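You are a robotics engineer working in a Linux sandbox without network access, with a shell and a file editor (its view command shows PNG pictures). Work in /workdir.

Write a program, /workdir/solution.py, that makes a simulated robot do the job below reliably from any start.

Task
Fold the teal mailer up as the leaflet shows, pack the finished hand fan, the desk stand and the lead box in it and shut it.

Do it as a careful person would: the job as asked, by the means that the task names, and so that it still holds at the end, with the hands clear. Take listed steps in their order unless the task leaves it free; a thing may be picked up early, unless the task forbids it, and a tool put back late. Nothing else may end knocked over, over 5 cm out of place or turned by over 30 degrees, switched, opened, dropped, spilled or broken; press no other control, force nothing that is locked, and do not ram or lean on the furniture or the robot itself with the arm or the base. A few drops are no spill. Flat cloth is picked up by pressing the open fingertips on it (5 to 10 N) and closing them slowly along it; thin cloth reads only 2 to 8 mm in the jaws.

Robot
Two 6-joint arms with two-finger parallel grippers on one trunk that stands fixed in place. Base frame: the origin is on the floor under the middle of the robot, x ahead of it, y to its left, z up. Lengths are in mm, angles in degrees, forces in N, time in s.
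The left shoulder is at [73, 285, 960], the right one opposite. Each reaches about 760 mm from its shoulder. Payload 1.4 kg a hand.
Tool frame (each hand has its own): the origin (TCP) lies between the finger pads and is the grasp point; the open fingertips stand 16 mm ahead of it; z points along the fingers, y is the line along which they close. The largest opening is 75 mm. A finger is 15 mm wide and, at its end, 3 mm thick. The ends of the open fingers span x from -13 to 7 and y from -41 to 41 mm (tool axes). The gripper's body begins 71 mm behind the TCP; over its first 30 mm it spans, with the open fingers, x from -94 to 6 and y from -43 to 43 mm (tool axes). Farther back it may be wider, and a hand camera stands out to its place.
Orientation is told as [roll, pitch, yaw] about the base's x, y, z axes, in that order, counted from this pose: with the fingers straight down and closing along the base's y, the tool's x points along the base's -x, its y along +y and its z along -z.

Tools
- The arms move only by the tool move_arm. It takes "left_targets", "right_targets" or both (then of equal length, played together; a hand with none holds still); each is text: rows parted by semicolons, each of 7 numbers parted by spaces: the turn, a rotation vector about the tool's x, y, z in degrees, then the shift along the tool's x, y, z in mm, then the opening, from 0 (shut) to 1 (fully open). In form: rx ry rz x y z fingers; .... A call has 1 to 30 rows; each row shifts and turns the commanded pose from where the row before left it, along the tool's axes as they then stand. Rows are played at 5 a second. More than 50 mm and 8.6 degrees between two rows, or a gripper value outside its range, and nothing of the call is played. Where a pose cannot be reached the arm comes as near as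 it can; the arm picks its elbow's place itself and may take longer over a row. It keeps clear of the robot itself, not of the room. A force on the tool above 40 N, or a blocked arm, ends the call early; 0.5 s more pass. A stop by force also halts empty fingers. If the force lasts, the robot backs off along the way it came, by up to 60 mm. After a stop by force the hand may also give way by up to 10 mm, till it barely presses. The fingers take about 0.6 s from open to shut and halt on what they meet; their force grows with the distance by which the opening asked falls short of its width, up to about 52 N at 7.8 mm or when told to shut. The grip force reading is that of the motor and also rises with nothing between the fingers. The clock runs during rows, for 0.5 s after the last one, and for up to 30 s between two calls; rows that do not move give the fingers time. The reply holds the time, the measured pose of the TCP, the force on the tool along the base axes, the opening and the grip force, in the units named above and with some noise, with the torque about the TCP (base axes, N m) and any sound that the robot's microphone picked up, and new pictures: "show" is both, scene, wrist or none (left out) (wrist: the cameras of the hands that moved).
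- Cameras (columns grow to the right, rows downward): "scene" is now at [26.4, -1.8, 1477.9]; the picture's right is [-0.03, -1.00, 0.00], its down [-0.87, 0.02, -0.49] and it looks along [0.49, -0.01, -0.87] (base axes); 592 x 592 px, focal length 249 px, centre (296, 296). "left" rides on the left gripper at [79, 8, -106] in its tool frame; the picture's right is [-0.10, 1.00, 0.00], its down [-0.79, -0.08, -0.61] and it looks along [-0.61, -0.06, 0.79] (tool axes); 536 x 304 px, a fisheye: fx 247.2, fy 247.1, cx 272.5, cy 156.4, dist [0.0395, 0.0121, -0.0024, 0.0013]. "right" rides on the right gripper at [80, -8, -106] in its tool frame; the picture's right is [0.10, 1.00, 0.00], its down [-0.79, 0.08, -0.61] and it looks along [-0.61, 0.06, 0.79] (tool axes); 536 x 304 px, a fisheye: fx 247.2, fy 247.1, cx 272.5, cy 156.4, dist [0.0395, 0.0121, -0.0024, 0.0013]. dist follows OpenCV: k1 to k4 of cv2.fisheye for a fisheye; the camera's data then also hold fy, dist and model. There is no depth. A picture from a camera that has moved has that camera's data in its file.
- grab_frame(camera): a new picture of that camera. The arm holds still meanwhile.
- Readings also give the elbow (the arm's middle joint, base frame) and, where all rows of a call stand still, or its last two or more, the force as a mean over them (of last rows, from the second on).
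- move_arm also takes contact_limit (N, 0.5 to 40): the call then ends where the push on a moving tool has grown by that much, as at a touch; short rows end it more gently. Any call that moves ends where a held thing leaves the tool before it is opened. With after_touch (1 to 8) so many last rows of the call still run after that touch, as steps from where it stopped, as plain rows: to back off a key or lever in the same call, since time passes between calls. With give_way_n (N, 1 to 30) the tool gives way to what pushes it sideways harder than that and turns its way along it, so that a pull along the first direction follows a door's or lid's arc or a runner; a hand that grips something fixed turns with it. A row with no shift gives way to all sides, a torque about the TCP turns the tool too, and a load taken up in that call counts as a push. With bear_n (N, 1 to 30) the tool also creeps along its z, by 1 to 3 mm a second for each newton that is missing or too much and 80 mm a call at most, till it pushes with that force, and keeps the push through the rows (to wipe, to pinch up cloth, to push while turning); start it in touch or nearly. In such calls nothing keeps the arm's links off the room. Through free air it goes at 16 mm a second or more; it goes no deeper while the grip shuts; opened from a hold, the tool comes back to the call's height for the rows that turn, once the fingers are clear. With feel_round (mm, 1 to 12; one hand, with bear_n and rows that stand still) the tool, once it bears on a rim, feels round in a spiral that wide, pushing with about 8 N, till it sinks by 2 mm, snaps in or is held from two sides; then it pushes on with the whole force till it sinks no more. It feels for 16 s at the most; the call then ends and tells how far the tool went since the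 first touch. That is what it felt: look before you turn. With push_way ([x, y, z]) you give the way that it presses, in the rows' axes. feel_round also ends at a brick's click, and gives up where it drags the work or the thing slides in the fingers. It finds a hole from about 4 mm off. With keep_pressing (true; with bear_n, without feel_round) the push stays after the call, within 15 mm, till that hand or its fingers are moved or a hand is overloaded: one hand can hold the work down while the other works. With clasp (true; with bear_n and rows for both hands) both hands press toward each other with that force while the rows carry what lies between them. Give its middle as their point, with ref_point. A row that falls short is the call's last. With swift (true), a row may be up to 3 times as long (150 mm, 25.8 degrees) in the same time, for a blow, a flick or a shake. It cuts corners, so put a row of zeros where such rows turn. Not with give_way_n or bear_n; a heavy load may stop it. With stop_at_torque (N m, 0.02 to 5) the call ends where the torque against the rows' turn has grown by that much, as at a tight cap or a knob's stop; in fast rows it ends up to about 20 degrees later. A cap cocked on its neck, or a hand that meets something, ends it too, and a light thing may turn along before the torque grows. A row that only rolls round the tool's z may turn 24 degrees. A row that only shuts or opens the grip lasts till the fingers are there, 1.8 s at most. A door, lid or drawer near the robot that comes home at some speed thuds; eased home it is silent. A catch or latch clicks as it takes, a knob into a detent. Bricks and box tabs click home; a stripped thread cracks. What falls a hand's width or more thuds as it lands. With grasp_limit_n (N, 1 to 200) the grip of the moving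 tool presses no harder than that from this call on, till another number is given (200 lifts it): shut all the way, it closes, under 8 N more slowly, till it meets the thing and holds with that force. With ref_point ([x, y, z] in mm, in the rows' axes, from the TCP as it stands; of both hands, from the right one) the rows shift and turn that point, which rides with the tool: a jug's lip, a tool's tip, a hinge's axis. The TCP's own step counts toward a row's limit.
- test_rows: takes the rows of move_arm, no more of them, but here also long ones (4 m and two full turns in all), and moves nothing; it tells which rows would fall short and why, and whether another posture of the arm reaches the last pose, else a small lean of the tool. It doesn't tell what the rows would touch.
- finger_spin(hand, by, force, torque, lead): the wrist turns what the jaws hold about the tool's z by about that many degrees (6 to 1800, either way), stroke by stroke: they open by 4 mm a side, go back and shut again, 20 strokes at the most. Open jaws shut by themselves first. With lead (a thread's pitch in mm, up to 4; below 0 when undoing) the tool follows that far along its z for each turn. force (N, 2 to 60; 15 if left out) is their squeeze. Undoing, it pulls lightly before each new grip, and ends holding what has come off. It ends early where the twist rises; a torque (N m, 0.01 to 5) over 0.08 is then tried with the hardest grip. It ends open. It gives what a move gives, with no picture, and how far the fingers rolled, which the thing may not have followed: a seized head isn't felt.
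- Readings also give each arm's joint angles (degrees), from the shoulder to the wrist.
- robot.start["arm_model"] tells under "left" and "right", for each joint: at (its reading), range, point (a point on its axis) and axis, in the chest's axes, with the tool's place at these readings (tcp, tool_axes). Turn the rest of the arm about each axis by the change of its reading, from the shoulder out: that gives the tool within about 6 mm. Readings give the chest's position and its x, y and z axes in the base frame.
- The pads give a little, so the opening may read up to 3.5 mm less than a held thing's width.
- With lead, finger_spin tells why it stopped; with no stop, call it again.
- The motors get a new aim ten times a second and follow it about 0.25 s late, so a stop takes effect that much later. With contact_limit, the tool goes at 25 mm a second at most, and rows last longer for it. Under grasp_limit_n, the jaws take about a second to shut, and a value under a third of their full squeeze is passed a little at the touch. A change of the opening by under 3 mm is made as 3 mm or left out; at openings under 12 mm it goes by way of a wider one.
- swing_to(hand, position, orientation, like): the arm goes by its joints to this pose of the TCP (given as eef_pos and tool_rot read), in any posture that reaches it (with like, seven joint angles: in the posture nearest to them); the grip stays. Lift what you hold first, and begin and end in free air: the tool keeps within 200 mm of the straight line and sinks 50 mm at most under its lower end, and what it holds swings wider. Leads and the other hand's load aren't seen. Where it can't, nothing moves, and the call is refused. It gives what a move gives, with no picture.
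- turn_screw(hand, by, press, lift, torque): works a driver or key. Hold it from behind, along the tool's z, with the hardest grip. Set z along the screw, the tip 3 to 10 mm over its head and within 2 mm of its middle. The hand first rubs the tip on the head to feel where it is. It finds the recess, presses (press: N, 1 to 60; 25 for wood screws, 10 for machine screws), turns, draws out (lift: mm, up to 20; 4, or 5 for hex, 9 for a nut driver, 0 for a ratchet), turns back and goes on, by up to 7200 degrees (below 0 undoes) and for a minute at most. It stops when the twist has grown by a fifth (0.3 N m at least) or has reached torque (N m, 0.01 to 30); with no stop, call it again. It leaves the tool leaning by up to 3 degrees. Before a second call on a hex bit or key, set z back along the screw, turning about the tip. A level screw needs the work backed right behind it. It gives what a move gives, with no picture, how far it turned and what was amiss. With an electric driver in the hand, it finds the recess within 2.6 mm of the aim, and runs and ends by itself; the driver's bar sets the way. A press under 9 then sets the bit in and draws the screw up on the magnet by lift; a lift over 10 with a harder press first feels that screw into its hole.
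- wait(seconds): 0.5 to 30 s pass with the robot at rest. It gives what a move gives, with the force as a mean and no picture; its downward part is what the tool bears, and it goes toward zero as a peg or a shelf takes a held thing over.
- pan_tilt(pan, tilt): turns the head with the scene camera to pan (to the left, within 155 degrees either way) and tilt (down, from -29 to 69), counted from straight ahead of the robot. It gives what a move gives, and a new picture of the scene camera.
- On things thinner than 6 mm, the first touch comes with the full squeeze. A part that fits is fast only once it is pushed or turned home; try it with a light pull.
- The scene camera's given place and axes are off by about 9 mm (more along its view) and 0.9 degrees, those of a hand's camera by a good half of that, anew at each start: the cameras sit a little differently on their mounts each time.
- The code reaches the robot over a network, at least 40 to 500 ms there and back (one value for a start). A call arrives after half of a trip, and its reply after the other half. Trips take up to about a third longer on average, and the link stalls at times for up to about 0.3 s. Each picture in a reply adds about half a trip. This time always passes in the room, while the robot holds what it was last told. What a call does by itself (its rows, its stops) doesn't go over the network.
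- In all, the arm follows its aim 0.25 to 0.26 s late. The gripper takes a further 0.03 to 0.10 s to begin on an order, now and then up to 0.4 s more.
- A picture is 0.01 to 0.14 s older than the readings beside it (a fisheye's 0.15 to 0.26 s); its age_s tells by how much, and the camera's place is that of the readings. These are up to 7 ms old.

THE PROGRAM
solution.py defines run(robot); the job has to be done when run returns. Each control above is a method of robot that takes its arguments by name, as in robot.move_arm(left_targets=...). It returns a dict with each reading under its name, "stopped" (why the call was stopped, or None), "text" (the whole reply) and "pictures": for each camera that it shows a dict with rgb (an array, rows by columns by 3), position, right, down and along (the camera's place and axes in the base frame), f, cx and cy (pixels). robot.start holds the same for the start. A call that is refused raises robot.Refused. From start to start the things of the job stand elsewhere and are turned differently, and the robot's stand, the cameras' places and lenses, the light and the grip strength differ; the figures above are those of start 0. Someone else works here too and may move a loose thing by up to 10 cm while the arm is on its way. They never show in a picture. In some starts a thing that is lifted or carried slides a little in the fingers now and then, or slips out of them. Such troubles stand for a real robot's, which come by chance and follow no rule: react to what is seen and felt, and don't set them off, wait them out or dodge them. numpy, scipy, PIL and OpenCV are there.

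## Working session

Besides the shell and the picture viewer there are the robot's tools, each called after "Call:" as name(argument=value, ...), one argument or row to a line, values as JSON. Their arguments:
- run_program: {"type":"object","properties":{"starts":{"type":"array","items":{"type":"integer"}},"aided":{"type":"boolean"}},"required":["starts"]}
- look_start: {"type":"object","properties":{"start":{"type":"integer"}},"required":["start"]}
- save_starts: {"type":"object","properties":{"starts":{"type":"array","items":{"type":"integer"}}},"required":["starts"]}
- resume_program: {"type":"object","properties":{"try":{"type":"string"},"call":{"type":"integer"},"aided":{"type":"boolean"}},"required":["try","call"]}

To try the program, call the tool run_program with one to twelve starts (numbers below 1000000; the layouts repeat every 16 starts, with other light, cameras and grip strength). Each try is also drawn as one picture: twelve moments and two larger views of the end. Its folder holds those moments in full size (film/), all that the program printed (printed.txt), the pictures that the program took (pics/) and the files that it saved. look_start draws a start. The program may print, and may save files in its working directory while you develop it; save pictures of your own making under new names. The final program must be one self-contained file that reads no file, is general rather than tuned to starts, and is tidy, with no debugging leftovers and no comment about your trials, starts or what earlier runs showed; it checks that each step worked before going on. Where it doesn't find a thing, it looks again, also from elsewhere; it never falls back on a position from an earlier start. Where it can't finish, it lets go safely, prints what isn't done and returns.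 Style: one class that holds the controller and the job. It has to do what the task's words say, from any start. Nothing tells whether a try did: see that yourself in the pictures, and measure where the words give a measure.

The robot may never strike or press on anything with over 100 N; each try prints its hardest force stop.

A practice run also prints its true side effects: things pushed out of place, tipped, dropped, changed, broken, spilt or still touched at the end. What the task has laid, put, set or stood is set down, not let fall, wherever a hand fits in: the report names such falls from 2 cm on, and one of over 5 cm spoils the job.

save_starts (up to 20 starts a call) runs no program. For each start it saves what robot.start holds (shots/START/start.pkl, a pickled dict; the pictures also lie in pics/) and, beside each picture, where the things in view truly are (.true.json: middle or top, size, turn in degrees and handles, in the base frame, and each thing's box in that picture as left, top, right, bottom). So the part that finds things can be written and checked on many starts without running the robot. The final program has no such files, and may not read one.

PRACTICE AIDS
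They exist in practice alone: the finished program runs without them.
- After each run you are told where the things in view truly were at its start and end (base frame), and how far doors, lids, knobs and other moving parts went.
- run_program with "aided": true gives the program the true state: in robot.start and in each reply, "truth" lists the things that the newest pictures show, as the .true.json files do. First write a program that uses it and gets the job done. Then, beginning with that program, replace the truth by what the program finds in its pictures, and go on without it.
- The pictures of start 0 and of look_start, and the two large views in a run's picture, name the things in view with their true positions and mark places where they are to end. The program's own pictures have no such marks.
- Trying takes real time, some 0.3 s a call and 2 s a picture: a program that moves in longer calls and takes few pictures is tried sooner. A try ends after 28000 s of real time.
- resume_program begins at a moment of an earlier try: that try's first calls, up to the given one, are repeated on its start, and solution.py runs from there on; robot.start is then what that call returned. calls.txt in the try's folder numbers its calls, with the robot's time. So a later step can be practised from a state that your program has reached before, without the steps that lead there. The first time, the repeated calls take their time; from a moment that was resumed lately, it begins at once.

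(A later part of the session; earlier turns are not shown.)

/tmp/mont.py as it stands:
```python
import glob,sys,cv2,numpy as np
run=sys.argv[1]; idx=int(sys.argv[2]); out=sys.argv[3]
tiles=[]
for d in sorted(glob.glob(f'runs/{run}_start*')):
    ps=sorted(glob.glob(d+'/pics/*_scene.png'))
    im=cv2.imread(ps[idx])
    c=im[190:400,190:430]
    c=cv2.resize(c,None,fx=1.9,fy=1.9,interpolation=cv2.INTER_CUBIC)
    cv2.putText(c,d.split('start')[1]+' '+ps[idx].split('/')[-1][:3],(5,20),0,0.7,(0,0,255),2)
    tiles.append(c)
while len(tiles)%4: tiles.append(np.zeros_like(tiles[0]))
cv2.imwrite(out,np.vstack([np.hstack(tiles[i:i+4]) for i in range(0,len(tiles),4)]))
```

View /workdir/view/packed.png

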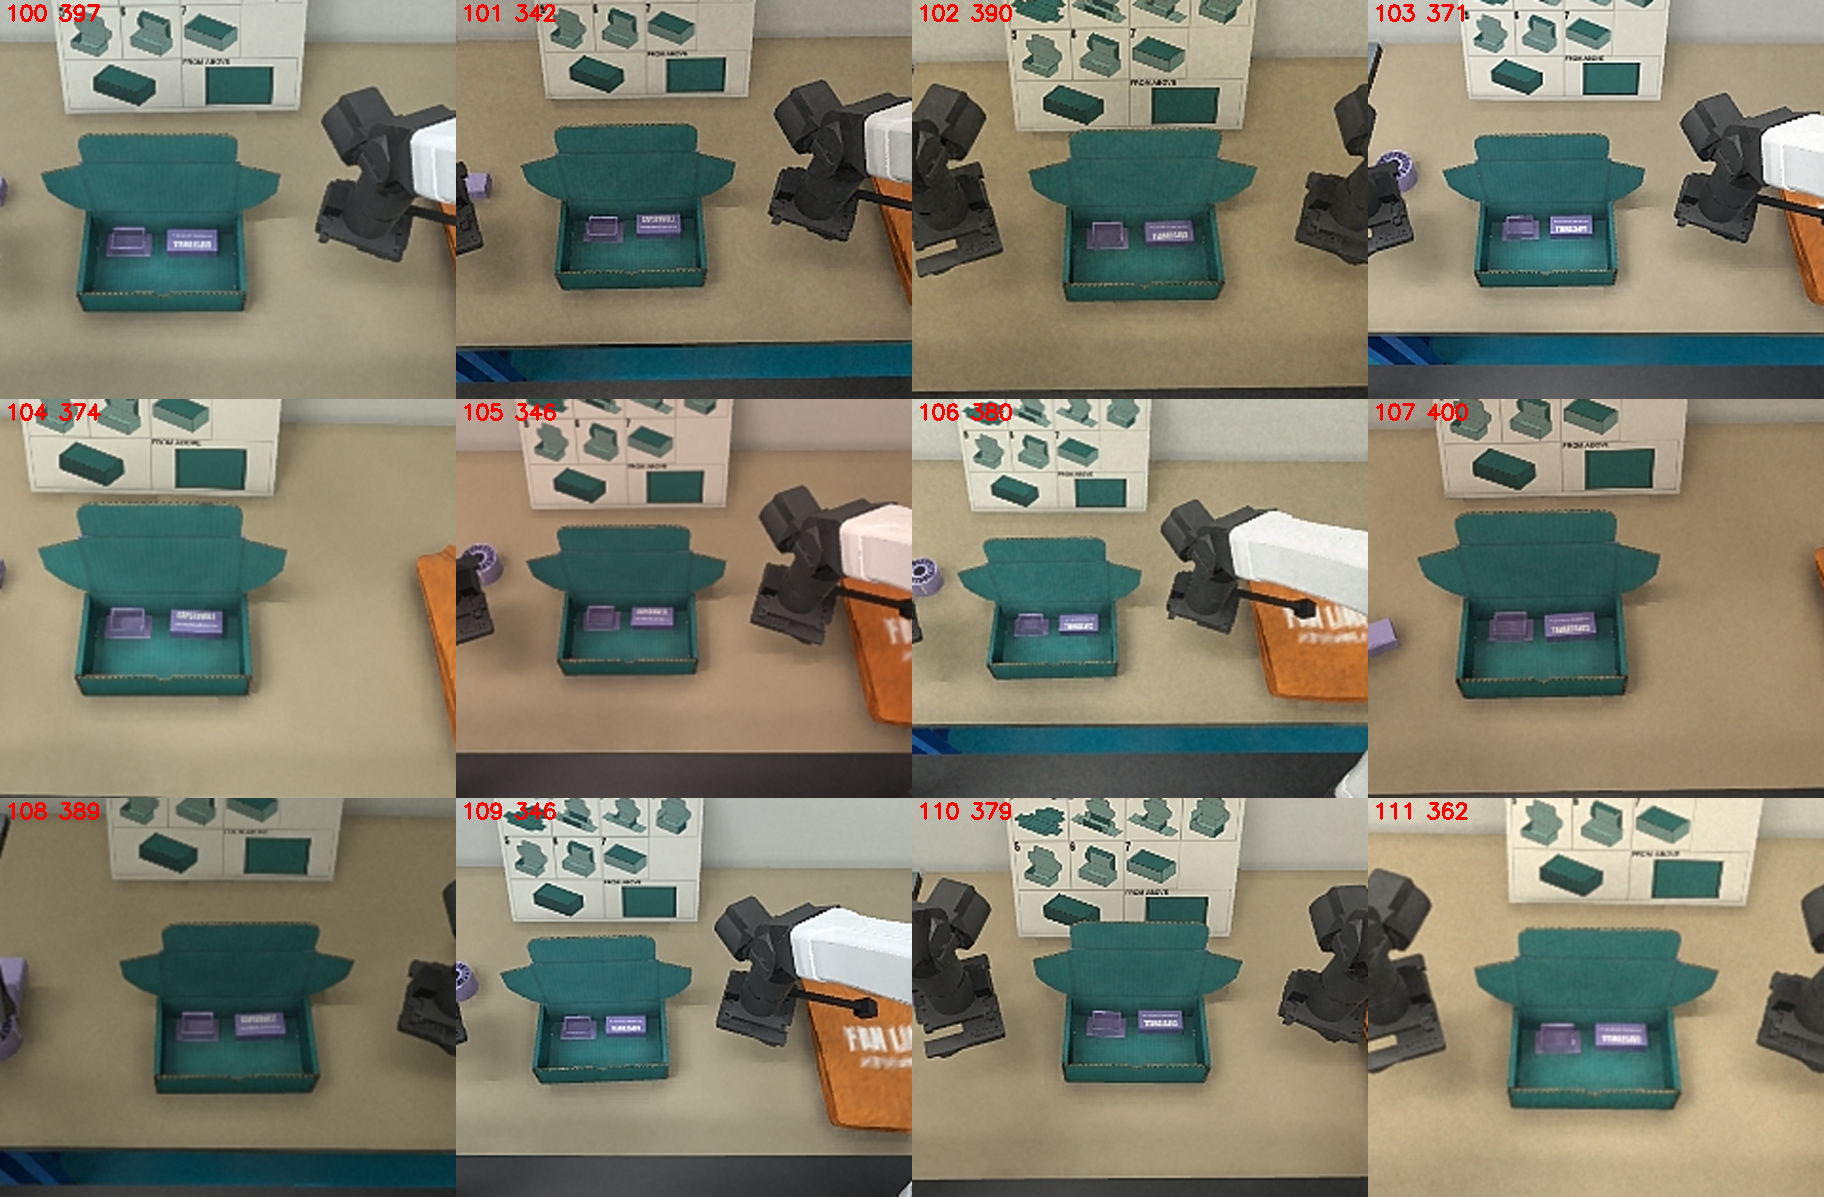

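```bash
cd /workdir; python3 /tmp/mont.py 103 -12 view/packed2.png
```

```text
(no output)
```

View /workdir/view/packed2.png

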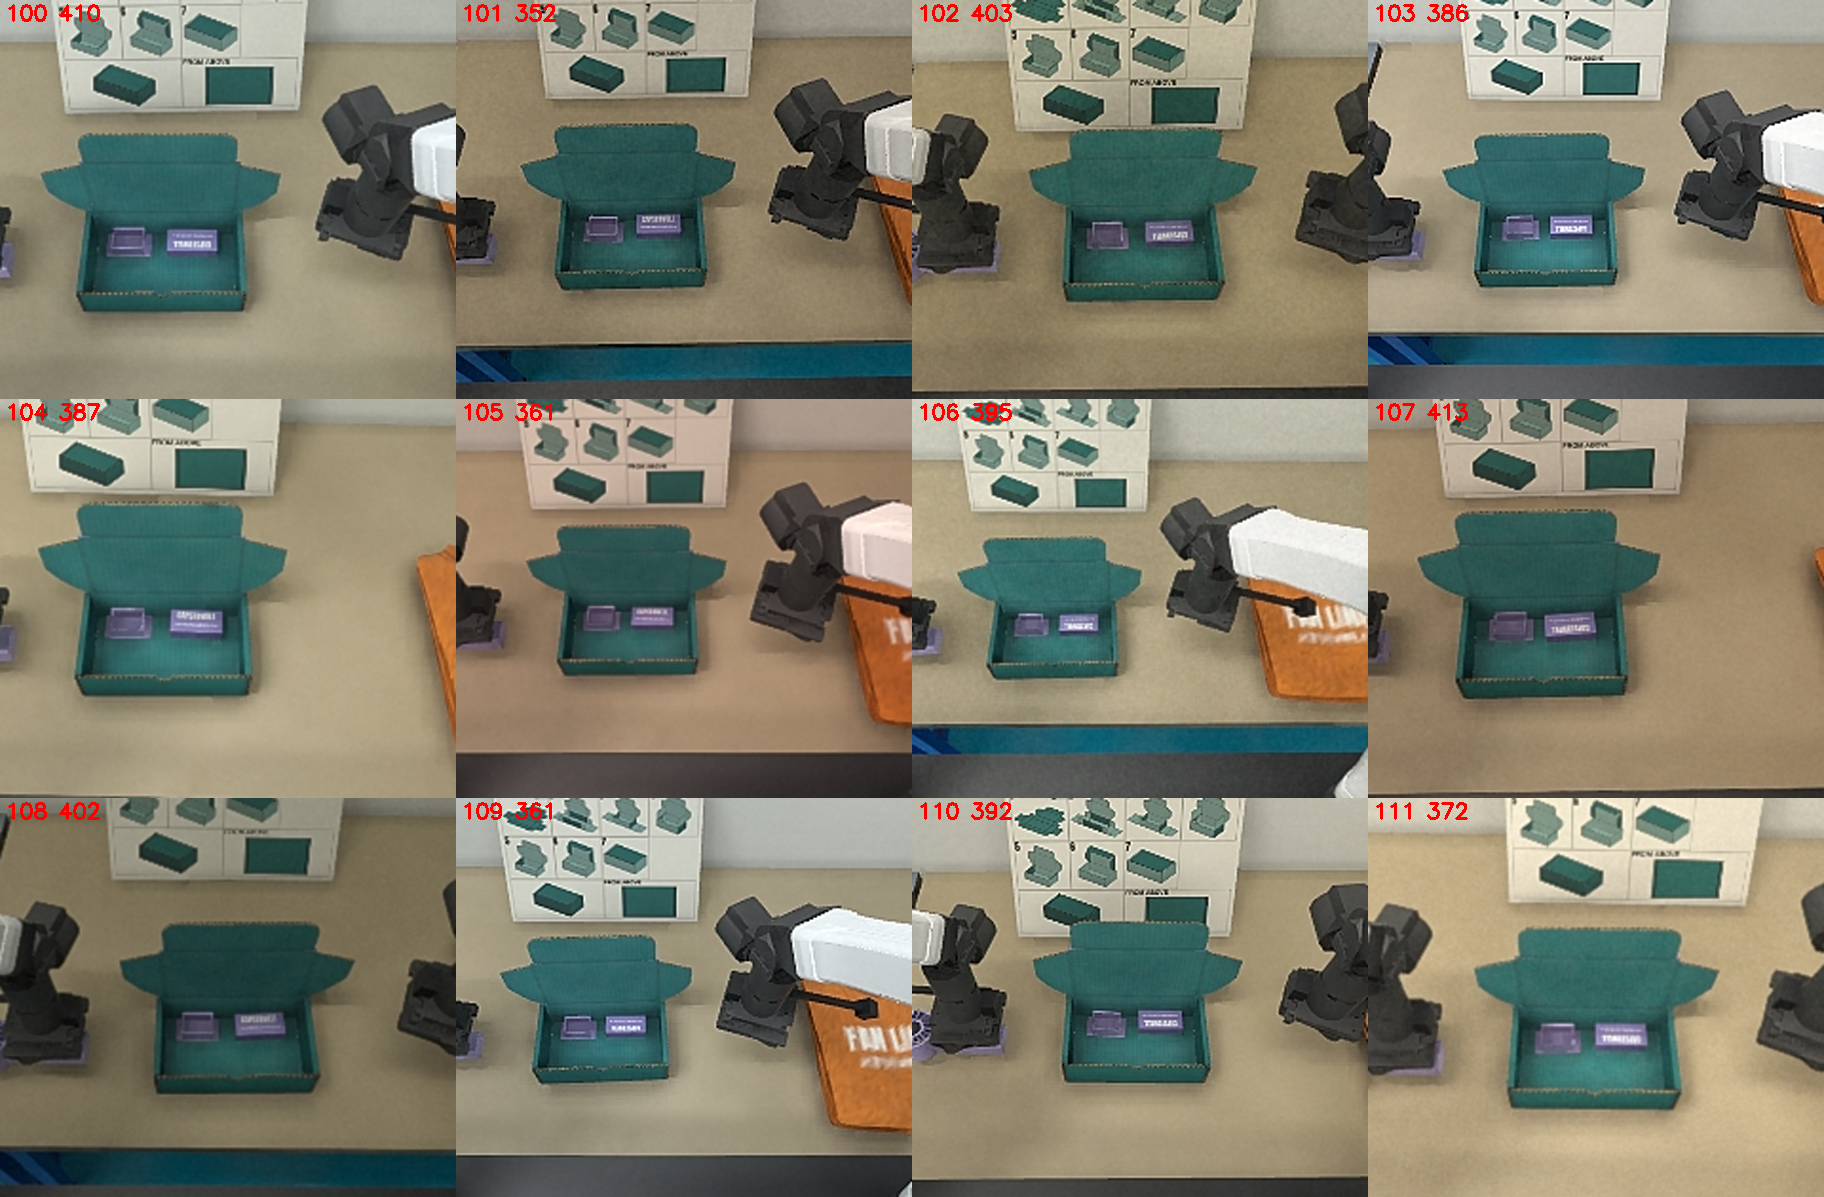

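```bash
cd /workdir; python3 /tmp/mont.py 103 -11 view/packed3.png
```

```text
(no output)
```

View /workdir/view/packed3.png

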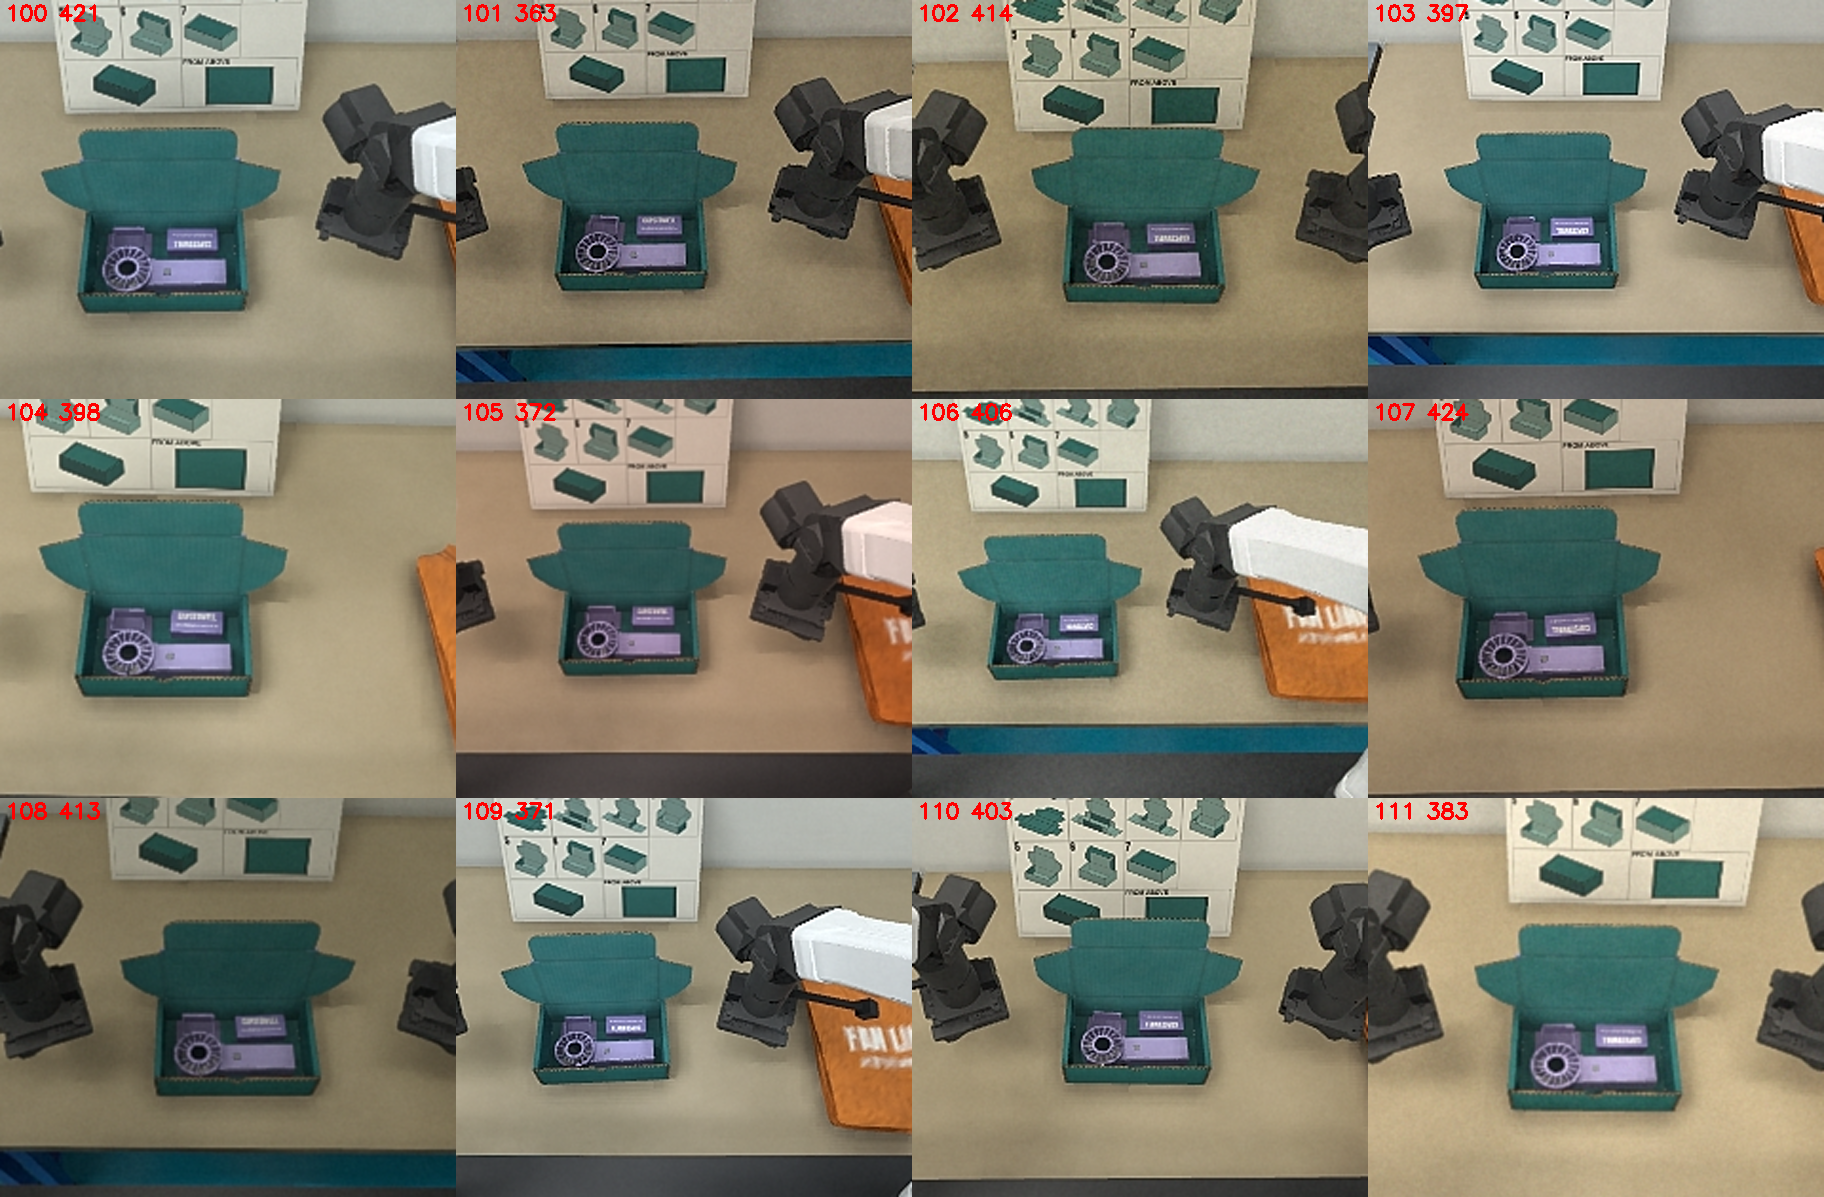

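Call:
run_program(
  starts=[63,112,113,114,115,208,209,210,211,223,219,221],
)

```text
start 63: the program ran to its end; ended at 801 s after 441 calls; force stops 0; side effects: none; picture: runs/104_start63/film.png
truly, at the start (base frame, mm): teal mailer middle [362.0, -72.0, 741.0], turned -90.0 degrees; finished hand fan middle [521.0, 265.0, 762.0], turned -39.0 degrees; teal mailer inside top [366.0, -72.0, 743.0], turned -90.0 degrees; desk stand middle [258.0, -361.0, 753.0], turned -4.0 degrees; lead box middle [552.0, -306.0, 751.0], turned 95.0 degrees; teal mailer right outer wall middle [361.0, -218.0, 741.0], turned to 0.0 degrees (shut 90.0, open 0.0); teal mailer right wall top middle [361.0, -254.0, 741.0], turned to 0.0 degrees (shut 90.0, open 0.0); teal mailer right front ear middle [266.0, -211.0, 741.0], turned to -0.0 degrees (shut 90.0, open 0.0); teal mailer right inner wall middle [361.0, -289.0, 741.0], turned to 0.0 degrees (shut 90.0, open 0.0); teal mailer left front ear middle [267.0, 67.0, 741.0], turned to -0.0 degrees (shut 90.0, open 0.0); teal mailer right back ear middle [457.0, -211.0, 741.0], turned to 0.0 degrees (shut 90.0, open 0.0); teal mailer front wall middle [266.0, -72.0, 741.0], turned to 0.0 degrees (shut 90.0, open 0.0); teal mailer left outer wall middle [362.0, 74.0, 741.0], turned to 0.0 degrees (shut 90.0, open 0.0); teal mailer left wall top middle [363.0, 110.0, 741.0], turned to 0.0 degrees (shut 90.0, open 0.0); teal mailer left inner wall middle [363.0, 145.0, 741.0], turned to 0.0 degrees (shut 90.0, open 0.0); teal mailer back wall middle [459.0, -73.0, 741.0], turned to -0.0 degrees (shut 90.0, open 0.0)
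truly, at the end (base frame, mm): finished hand fan middle [414.0, -25.0, 765.0], turned -87.0 degrees; black charging lead middle [329.0, 563.0, 742.0]; folded orange t-shirt middle [409.0, -575.0, 769.0], turned -89.0 degrees; folded orange t-shirt middle [416.0, -582.0, 749.0], turned -92.0 degrees; narrow black plug middle [451.0, 538.0, 745.0], turned -90.0 degrees; wide black plug middle [452.0, 586.0, 745.0], turned -90.0 degrees; teal mailer right wall top middle [436.0, -137.0, 807.0], turned to 85.4 degrees (shut 90.0, open 0.0); narrow yellow plug middle [451.0, 673.0, 745.0], turned -90.0 degrees; teal mailer right outer wall middle [436.0, -140.0, 774.0], turned to 89.6 degrees (shut 90.0, open 0.0); teal mailer right inner wall middle [436.0, -133.0, 775.0], turned to 93.9 degrees (shut 90.0, open 0.0); teal mailer left wall top middle [427.0, 83.0, 807.0], turned to 82.6 degrees (shut 90.0, open 0.0); teal mailer left outer wall middle [427.0, 87.0, 774.0], turned to 89.6 degrees (shut 90.0, open 0.0); pink and blue fan jig middle [599.0, 543.0, 770.0], turned -90.0 degrees; teal mailer left inner wall middle [428.0, 79.0, 775.0], turned to 96.7 degrees (shut 90.0, open 0.0); teal mailer left lid wing middle [428.0, 75.0, 780.0], turned to 89.1 degrees (shut 90.0, open 0.0)
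truly, parts that move: teal mailer right outer wall turns from 90 (shut) to 0 (open) degrees: 0 at the start, -2.8 to 90.5 on the way, 89.6 at the end; teal mailer right wall top turns from 90 (shut) to 0 (open) degrees: 0 at the start, 0 to 92.3 on the way, 85.4 at the end; teal mailer right front ear turns from 90 (shut) to 0 (open) degrees: -0 at the start, -0 to 166.3 on the way, 89.6 at the end; teal mailer right inner wall turns from 90 (shut) to 0 (open) degrees: 0 at the start, 0 to 105.6 on the way, 93.9 at the end; teal mailer left front ear turns from 90 (shut) to 0 (open) degrees: -0 at the start, -0 to 172 on the way, 89.6 at the end; teal mailer right back ear turns from 90 (shut) to 0 (open) degrees: 0 at the start, -35.3 to 170.1 on the way, 89.6 at the end; teal mailer front wall turns from 90 (shut) to 0 (open) degrees: 0 at the start, 0 to 108.3 on the way, 89.3 at the end; teal mailer left outer wall turns from 90 (shut) to 0 (open) degrees: 0 at the start, -0.3 to 90.6 on the way, 89.6 at the end
The mailer is folded, packed and shut.

start 112: the program ran to its end; ended at 782 s after 435 calls; force stops 0; side effects: none; picture: runs/104_start112/film.png
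truly, at the start (base frame, mm): teal mailer middle [402.0, -107.0, 741.0], turned -88.0 degrees; finished hand fan middle [641.0, 224.0, 762.0], turned 95.0 degrees; teal mailer inside top [406.0, -107.0, 743.0], turned -88.0 degrees; desk stand middle [478.0, -407.0, 753.0], turned -51.0 degrees; lead box middle [575.0, -397.0, 751.0], turned 175.0 degrees; teal mailer left front ear middle [303.0, 29.0, 741.0], turned to -0.0 degrees (shut 90.0, open 0.0); teal mailer front wall middle [306.0, -109.0, 741.0], turned to 0.0 degrees (shut 90.0, open 0.0); teal mailer left outer wall middle [398.0, 39.0, 741.0], turned to 0.0 degrees (shut 90.0, open 0.0); teal mailer left wall top middle [397.0, 75.0, 741.0], turned to 0.0 degrees (shut 90.0, open 0.0); teal mailer left inner wall middle [396.0, 110.0, 741.0], turned to 0.0 degrees (shut 90.0, open 0.0); teal mailer left back ear middle [493.0, 35.0, 741.0], turned to 0.0 degrees (shut 90.0, open 0.0); teal mailer right front ear middle [311.0, -248.0, 741.0], turned to -0.0 degrees (shut 90.0, open 0.0); teal mailer back wall middle [499.0, -104.0, 741.0], turned to -0.0 degrees (shut 90.0, open 0.0); teal mailer right outer wall middle [406.0, -253.0, 741.0], turned to 0.0 degrees (shut 90.0, open 0.0); teal mailer right wall top middle [407.0, -288.0, 741.0], turned to 0.0 degrees (shut 90.0, open 0.0); teal mailer left lid wing middle [591.0, 25.0, 741.0], turned to 0.0 degrees (shut 90.0, open 0.0)
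truly, at the end (base frame, mm): finished hand fan middle [405.0, -24.0, 765.0], turned -88.0 degrees; black charging lead middle [429.0, 513.0, 742.0]; teal mailer right wall top middle [420.0, -134.0, 807.0], turned to 79.9 degrees (shut 90.0, open 0.0); folded orange t-shirt middle [510.0, -624.0, 769.0], turned -89.0 degrees; narrow black plug middle [551.0, 488.0, 745.0], turned -90.0 degrees; teal mailer right outer wall middle [420.0, -137.0, 774.0], turned to 89.7 degrees (shut 90.0, open 0.0); folded orange t-shirt middle [516.0, -632.0, 749.0], turned -91.0 degrees; teal mailer right inner wall middle [420.0, -130.0, 776.0], turned to 99.4 degrees (shut 90.0, open 0.0); wide black plug middle [552.0, 536.0, 745.0], turned -90.0 degrees; teal mailer left wall top middle [423.0, 86.0, 807.0], turned to 81.4 degrees (shut 90.0, open 0.0); teal mailer left outer wall middle [423.0, 90.0, 774.0], turned to 89.6 degrees (shut 90.0, open 0.0); narrow yellow plug middle [551.0, 623.0, 745.0], turned -90.0 degrees; teal mailer left inner wall middle [423.0, 83.0, 776.0], turned to 97.9 degrees (shut 90.0, open 0.0); teal mailer left lid wing middle [423.0, 79.0, 780.0], turned to 89.1 degrees (shut 90.0, open 0.0)
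truly, parts that move: teal mailer left front ear turns from 90 (shut) to 0 (open) degrees: -0 at the start, -0 to 172 on the way, 89.6 at the end; teal mailer front wall turns from 90 (shut) to 0 (open) degrees: 0 at the start, 0 to 107.9 on the way, 89.3 at the end; teal mailer left outer wall turns from 90 (shut) to 0 (open) degrees: 0 at the start, -0.1 to 90.6 on the way, 89.6 at the end; teal mailer left wall top turns from 90 (shut) to 0 (open) degrees: 0 at the start, 0 to 90.5 on the way, 81.4 at the end; teal mailer left inner wall turns from 90 (shut) to 0 (open) degrees: 0 at the start, -0.1 to 111.9 on the way, 97.9 at the end; teal mailer left back ear turns from 90 (shut) to 0 (open) degrees: 0 at the start, -37.4 to 144.6 on the way, 89.6 at the end; teal mailer right front ear turns from 90 (shut) to 0 (open) degrees: -0 at the start, -0 to 6 on the way, 0.6 at the end; teal mailer back wall turns from 90 (shut) to 0 (open) degrees: -0 at the start, -0 to 92.1 on the way, 90.8 at the end
The mailer is folded, packed and shut.

start 113: the program ran to its end; ended at 1176 s after 643 calls; force stops 0; side effects: none; picture: runs/104_start113/film.png
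truly, at the start (base frame, mm): teal mailer middle [417.0, -3.0, 741.0], turned -65.0 degrees; finished hand fan middle [507.0, 413.0, 762.0], turned 165.0 degrees; teal mailer inside top [420.0, -1.0, 743.0], turned -65.0 degrees; desk stand middle [375.0, -258.0, 753.0], turned -84.0 degrees; lead box middle [651.0, -118.0, 751.0], turned 3.0 degrees; teal mailer front wall middle [330.0, -44.0, 741.0], turned to 0.0 degrees (shut 90.0, open 0.0); teal mailer right front ear middle [389.0, -169.0, 741.0], turned to -0.0 degrees (shut 90.0, open 0.0); teal mailer left inner wall middle [324.0, 194.0, 741.0], turned to 0.0 degrees (shut 90.0, open 0.0); teal mailer left wall top middle [339.0, 162.0, 741.0], turned to 0.0 degrees (shut 90.0, open 0.0); teal mailer left outer wall middle [355.0, 129.0, 741.0], turned to 0.0 degrees (shut 90.0, open 0.0); teal mailer right outer wall middle [479.0, -135.0, 741.0], turned to 0.0 degrees (shut 90.0, open 0.0); teal mailer left front ear middle [272.0, 82.0, 741.0], turned to -0.0 degrees (shut 90.0, open 0.0); teal mailer right wall top middle [494.0, -167.0, 741.0], turned to 0.0 degrees (shut 90.0, open 0.0); teal mailer left back ear middle [444.0, 163.0, 741.0], turned to 0.0 degrees (shut 90.0, open 0.0); teal mailer right inner wall middle [509.0, -199.0, 741.0], turned to 0.0 degrees (shut 90.0, open 0.0); teal mailer back wall middle [504.0, 38.0, 741.0], turned to -0.0 degrees (shut 90.0, open 0.0)
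truly, at the end (base frame, mm): finished hand fan middle [386.0, -4.0, 765.0], turned -92.0 degrees; folded orange t-shirt middle [457.0, -482.0, 769.0], turned -89.0 degrees; folded orange t-shirt middle [465.0, -484.0, 749.0], turned -92.0 degrees; black charging lead middle [379.0, 663.0, 742.0]; teal mailer right wall top middle [406.0, -116.0, 807.0], turned to 78.6 degrees (shut 90.0, open 0.0); teal mailer right outer wall middle [406.0, -120.0, 774.0], turned to 89.7 degrees (shut 90.0, open 0.0); teal mailer left wall top middle [413.0, 104.0, 807.0], turned to 80.1 degrees (shut 90.0, open 0.0); teal mailer right inner wall middle [406.0, -113.0, 776.0], turned to 100.6 degrees (shut 90.0, open 0.0); narrow black plug middle [501.0, 638.0, 745.0], turned -90.0 degrees; teal mailer left outer wall middle [413.0, 107.0, 774.0], turned to 89.7 degrees (shut 90.0, open 0.0); teal mailer left inner wall middle [412.0, 100.0, 776.0], turned to 99.2 degrees (shut 90.0, open 0.0); teal mailer left lid wing middle [412.0, 96.0, 780.0], turned to 89.1 degrees (shut 90.0, open 0.0); wide black plug middle [502.0, 686.0, 745.0], turned -90.0 degrees
truly, parts that move: teal mailer front wall turns from 90 (shut) to 0 (open) degrees: 0 at the start, 0 to 107.8 on the way, 89.2 at the end; teal mailer right front ear turns from 90 (shut) to 0 (open) degrees: -0 at the start, -0 to 172 on the way, 89.7 at the end; teal mailer left inner wall turns from 90 (shut) to 0 (open) degrees: 0 at the start, 0 to 113.7 on the way, 99.2 at the end; teal mailer left wall top turns from 90 (shut) to 0 (open) degrees: 0 at the start, 0 to 80.4 on the way, 80.1 at the end; teal mailer left outer wall turns from 90 (shut) to 0 (open) degrees: 0 at the start, -0.4 to 89.7 on the way,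 89.7 at the end; teal mailer right outer wall turns from 90 (shut) to 0 (open) degrees: 0 at the start, -0.3 to 90.6 on the way, 89.7 at the end; teal mailer left front ear turns from 90 (shut) to 0 (open) degrees: -0 at the start, -0 to 2.2 on the way, 1.1 at the end; teal mailer right wall top turns from 90 (shut) to 0 (open) degrees: 0 at the start, 0 to 81.5 on the way, 78.6 at the end
The mailer is folded, packed and shut.

start 114: the program ran to its end; ended at 904 s after 459 calls; force stops 0; side effects: none; picture: runs/104_start114/film.png
truly, at the start (base frame, mm): teal mailer middle [329.0, -9.0, 741.0], turned -69.0 degrees; finished hand fan middle [342.0, 334.0, 762.0], turned -59.0 degrees; teal mailer inside top [333.0, -7.0, 743.0], turned -69.0 degrees; desk stand middle [599.0, -308.0, 753.0], turned -109.0 degrees; lead box middle [393.0, -351.0, 751.0], turned -92.0 degrees; teal mailer left outer wall middle [277.0, 128.0, 741.0], turned to 0.0 degrees (shut 90.0, open 0.0); teal mailer left wall top middle [264.0, 161.0, 741.0], turned to 0.0 degrees (shut 90.0, open 0.0); teal mailer left back ear middle [369.0, 155.0, 741.0], turned to 0.0 degrees (shut 90.0, open 0.0); teal mailer left inner wall middle [251.0, 194.0, 741.0], turned to 0.0 degrees (shut 90.0, open 0.0); teal mailer left front ear middle [191.0, 87.0, 741.0], turned to -0.0 degrees (shut 90.0, open 0.0); teal mailer right front ear middle [290.0, -172.0, 741.0], turned to -0.0 degrees (shut 90.0, open 0.0); teal mailer back wall middle [420.0, 26.0, 741.0], turned to -0.0 degrees (shut 90.0, open 0.0); teal mailer right outer wall middle [382.0, -145.0, 741.0], turned to 0.0 degrees (shut 90.0, open 0.0); teal mailer left lid wing middle [464.0, 178.0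, 741.0], turned to 0.0 degrees (shut 90.0, open 0.0); teal mailer right wall top middle [395.0, -178.0, 741.0], turned to 0.0 degrees (shut 90.0, open 0.0); teal mailer front wall middle [240.0, -43.0, 741.0], turned to 0.0 degrees (shut 90.0, open 0.0)
truly, at the end (base frame, mm): finished hand fan middle [404.0, -32.0, 765.0], turned -87.0 degrees; black charging lead middle [279.0, 563.0, 742.0]; folded orange t-shirt middle [358.0, -576.0, 769.0], turned -89.0 degrees; folded orange t-shirt middle [365.0, -583.0, 749.0], turned -92.0 degrees; narrow black plug middle [401.0, 538.0, 745.0], turned -90.0 degrees; wide black plug middle [402.0, 586.0, 745.0], turned -90.0 degrees; teal mailer right wall top middle [422.0, -140.0, 807.0], turned to 81.4 degrees (shut 90.0, open 0.0); teal mailer right outer wall middle [422.0, -143.0, 774.0], turned to 89.6 degrees (shut 90.0, open 0.0); pink and blue fan jig middle [549.0, 543.0, 770.0], turned -90.0 degrees; teal mailer right inner wall middle [422.0, -136.0, 776.0], turned to 97.9 degrees (shut 90.0, open 0.0); teal mailer right lid wing middle [422.0, -132.0, 780.0], turned to 89.1 degrees (shut 90.0, open 0.0); teal mailer left wall top middle [419.0, 80.0, 807.0], turned to 82.1 degrees (shut 90.0, open 0.0); teal mailer left outer wall middle [419.0, 84.0, 774.0], turned to 89.6 degrees (shut 90.0, open 0.0); teal mailer left inner wall middle [419.0, 76.0, 775.0], turned to 97.2 degrees (shut 90.0, open 0.0); teal mailer left lid wing middle [419.0, 72.0, 780.0], turned to 89.1 degrees (shut 90.0, open 0.0)
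truly, parts that move: teal mailer left outer wall turns from 90 (shut) to 0 (open) degrees: 0 at the start, -0.1 to 90.5 on the way, 89.6 at the end; teal mailer left wall top turns from 90 (shut) to 0 (open) degrees: 0 at the start, 0 to 90.5 on the way, 82.1 at the end; teal mailer left back ear turns from 90 (shut) to 0 (open) degrees: 0 at the start, -39.6 to 144.7 on the way, 89.6 at the end; teal mailer left inner wall turns from 90 (shut) to 0 (open) degrees: 0 at the start, 0 to 110 on the way, 97.2 at the end; teal mailer left front ear turns from 90 (shut) to 0 (open) degrees: -0 at the start, -0 to 172 on the way, 89.7 at the end; teal mailer right front ear turns from 90 (shut) to 0 (open) degrees: -0 at the start, -0 to 172 on the way, 89.6 at the end; teal mailer back wall turns from 90 (shut) to 0 (open) degrees: -0 at the start, -0 to 92.1 on the way, 91 at the end; teal mailer right outer wall turns from 90 (shut) to 0 (open) degrees: 0 at the start, -0.2 to 90.4 on the way, 89.6 at the end
The mailer is folded, packed and shut.

start 115: the program ran to its end; ended at 767 s after 447 calls; force stops 0; side effects: none; picture: runs/104_start115/film.png
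truly, at the start (base frame, mm): teal mailer middle [350.0, 96.0, 741.0], turned -118.0 degrees; finished hand fan middle [426.0, 397.0, 762.0], turned -12.0 degrees; teal mailer inside top [353.0, 94.0, 743.0], turned -118.0 degrees; desk stand middle [368.0, -256.0, 753.0], turned 163.0 degrees; lead box middle [623.0, -174.0, 751.0], turned 146.0 degrees; teal mailer right inner wall middle [249.0, -96.0, 741.0], turned to 0.0 degrees (shut 90.0, open 0.0); teal mailer right back ear middle [369.0, -71.0, 741.0], turned to 0.0 degrees (shut 90.0, open 0.0); teal mailer right wall top middle [265.0, -65.0, 741.0], turned to 0.0 degrees (shut 90.0, open 0.0); teal mailer right outer wall middle [282.0, -33.0, 741.0], turned to 0.0 degrees (shut 90.0, open 0.0); teal mailer right lid wing middle [461.0, -106.0, 741.0], turned to 0.0 degrees (shut 90.0, open 0.0); teal mailer right front ear middle [201.0, 18.0, 741.0], turned to -0.0 degrees (shut 90.0, open 0.0); teal mailer front wall middle [265.0, 141.0, 741.0], turned to 0.0 degrees (shut 90.0, open 0.0); teal mailer back wall middle [435.0, 51.0, 741.0], turned to -0.0 degrees (shut 90.0, open 0.0); teal mailer left front ear middle [330.0, 263.0, 741.0], turned to -0.0 degrees (shut 90.0, open 0.0); teal mailer left outer wall middle [418.0, 225.0, 741.0], turned to 0.0 degrees (shut 90.0, open 0.0); teal mailer lid middle [519.0, 7.0, 741.0], turned to -0.0 degrees (shut 90.0, open 0.0)
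truly, at the end (base frame, mm): finished hand fan middle [388.0, -31.0, 765.0], turned -89.0 degrees; folded orange t-shirt middle [409.0, -479.0, 769.0], turned -90.0 degrees; folded orange t-shirt middle [416.0, -484.0, 749.0], turned -92.0 degrees; black charging lead middle [329.0, 663.0, 742.0]; teal mailer right wall top middle [410.0, -138.0, 807.0], turned to 82.4 degrees (shut 90.0, open 0.0); narrow black plug middle [451.0, 639.0, 745.0], turned -90.0 degrees; teal mailer right outer wall middle [410.0, -141.0, 774.0], turned to 89.6 degrees (shut 90.0, open 0.0); teal mailer right inner wall middle [410.0, -134.0, 775.0], turned to 96.9 degrees (shut 90.0, open 0.0); teal mailer right lid wing middle [410.0, -130.0, 780.0], turned to 89.1 degrees (shut 90.0, open 0.0); wide black plug middle [452.0, 686.0, 745.0], turned -90.0 degrees; teal mailer left wall top middle [408.0, 83.0, 807.0], turned to 81.7 degrees (shut 90.0, open 0.0); teal mailer left outer wall middle [408.0, 86.0, 774.0], turned to 89.6 degrees (shut 90.0, open 0.0); teal mailer left inner wall middle [408.0, 79.0, 775.0], turned to 97.6 degrees (shut 90.0, open 0.0); teal mailer left lid wing middle [409.0, 75.0, 780.0], turned to 89.1 degrees (shut 90.0, open 0.0)
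truly, parts that move: teal mailer right inner wall turns from 90 (shut) to 0 (open) degrees: 0 at the start, 0 to 114.2 on the way, 96.9 at the end; teal mailer right back ear turns from 90 (shut) to 0 (open) degrees: 0 at the start, -34.3 to 143.5 on the way, 89.6 at the end; teal mailer right wall top turns from 90 (shut) to 0 (open) degrees: 0 at the start, 0 to 91.4 on the way, 82.4 at the end; teal mailer right outer wall turns from 90 (shut) to 0 (open) degrees: 0 at the start, 0 to 90.5 on the way, 89.6 at the end; teal mailer right lid wing turns from 90 (shut) to 0 (open) degrees: 0 at the start, -17.1 to 116.2 on the way, 89.1 at the end; teal mailer right front ear turns from 90 (shut) to 0 (open) degrees: -0 at the start, -0 to 172 on the way, 89.6 at the end; teal mailer front wall turns from 90 (shut) to 0 (open) degrees: 0 at the start, 0 to 108 on the way, 89.2 at the end; teal mailer back wall turns from 90 (shut) to 0 (open) degrees: -0 at the start, -0 to 92.1 on the way, 90.9 at the end
The mailer is folded, packed and shut.

start 208: the program ran to its end; ended at 283 s after 152 calls; force stops 1, the hardest at 40 N; side effects: none; picture: runs/104_start208/film.png
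truly, at the start (base frame, mm): teal mailer middle [402.0, -107.0, 741.0], turned -88.0 degrees; finished hand fan middle [641.0, 224.0, 762.0], turned 95.0 degrees; teal mailer inside top [406.0, -107.0, 743.0], turned -88.0 degrees; desk stand middle [478.0, -407.0, 753.0], turned -51.0 degrees; lead box middle [575.0, -397.0, 751.0], turned 175.0 degrees; teal mailer left front ear middle [303.0, 29.0, 741.0], turned to -0.0 degrees (shut 90.0, open 0.0); teal mailer front wall middle [306.0, -109.0, 741.0], turned to 0.0 degrees (shut 90.0, open 0.0); teal mailer left outer wall middle [398.0, 39.0, 741.0], turned to 0.0 degrees (shut 90.0, open 0.0); teal mailer left wall top middle [397.0, 75.0, 741.0], turned to 0.0 degrees (shut 90.0, open 0.0); teal mailer left inner wall middle [396.0, 110.0, 741.0], turned to 0.0 degrees (shut 90.0, open 0.0); teal mailer left back ear middle [493.0, 35.0, 741.0], turned to 0.0 degrees (shut 90.0, open 0.0); teal mailer back wall middle [499.0, -104.0, 741.0], turned to -0.0 degrees (shut 90.0, open 0.0); teal mailer right front ear middle [311.0, -248.0, 741.0], turned to -0.0 degrees (shut 90.0, open 0.0); teal mailer right outer wall middle [406.0, -253.0, 741.0], turned to 0.0 degrees (shut 90.0, open 0.0); teal mailer left lid wing middle [591.0, 25.0, 741.0], turned to 0.0 degrees (shut 90.0, open 0.0); teal mailer right wall top middle [407.0, -288.0, 741.0], turned to 0.0 degrees (shut 90.0, open 0.0)
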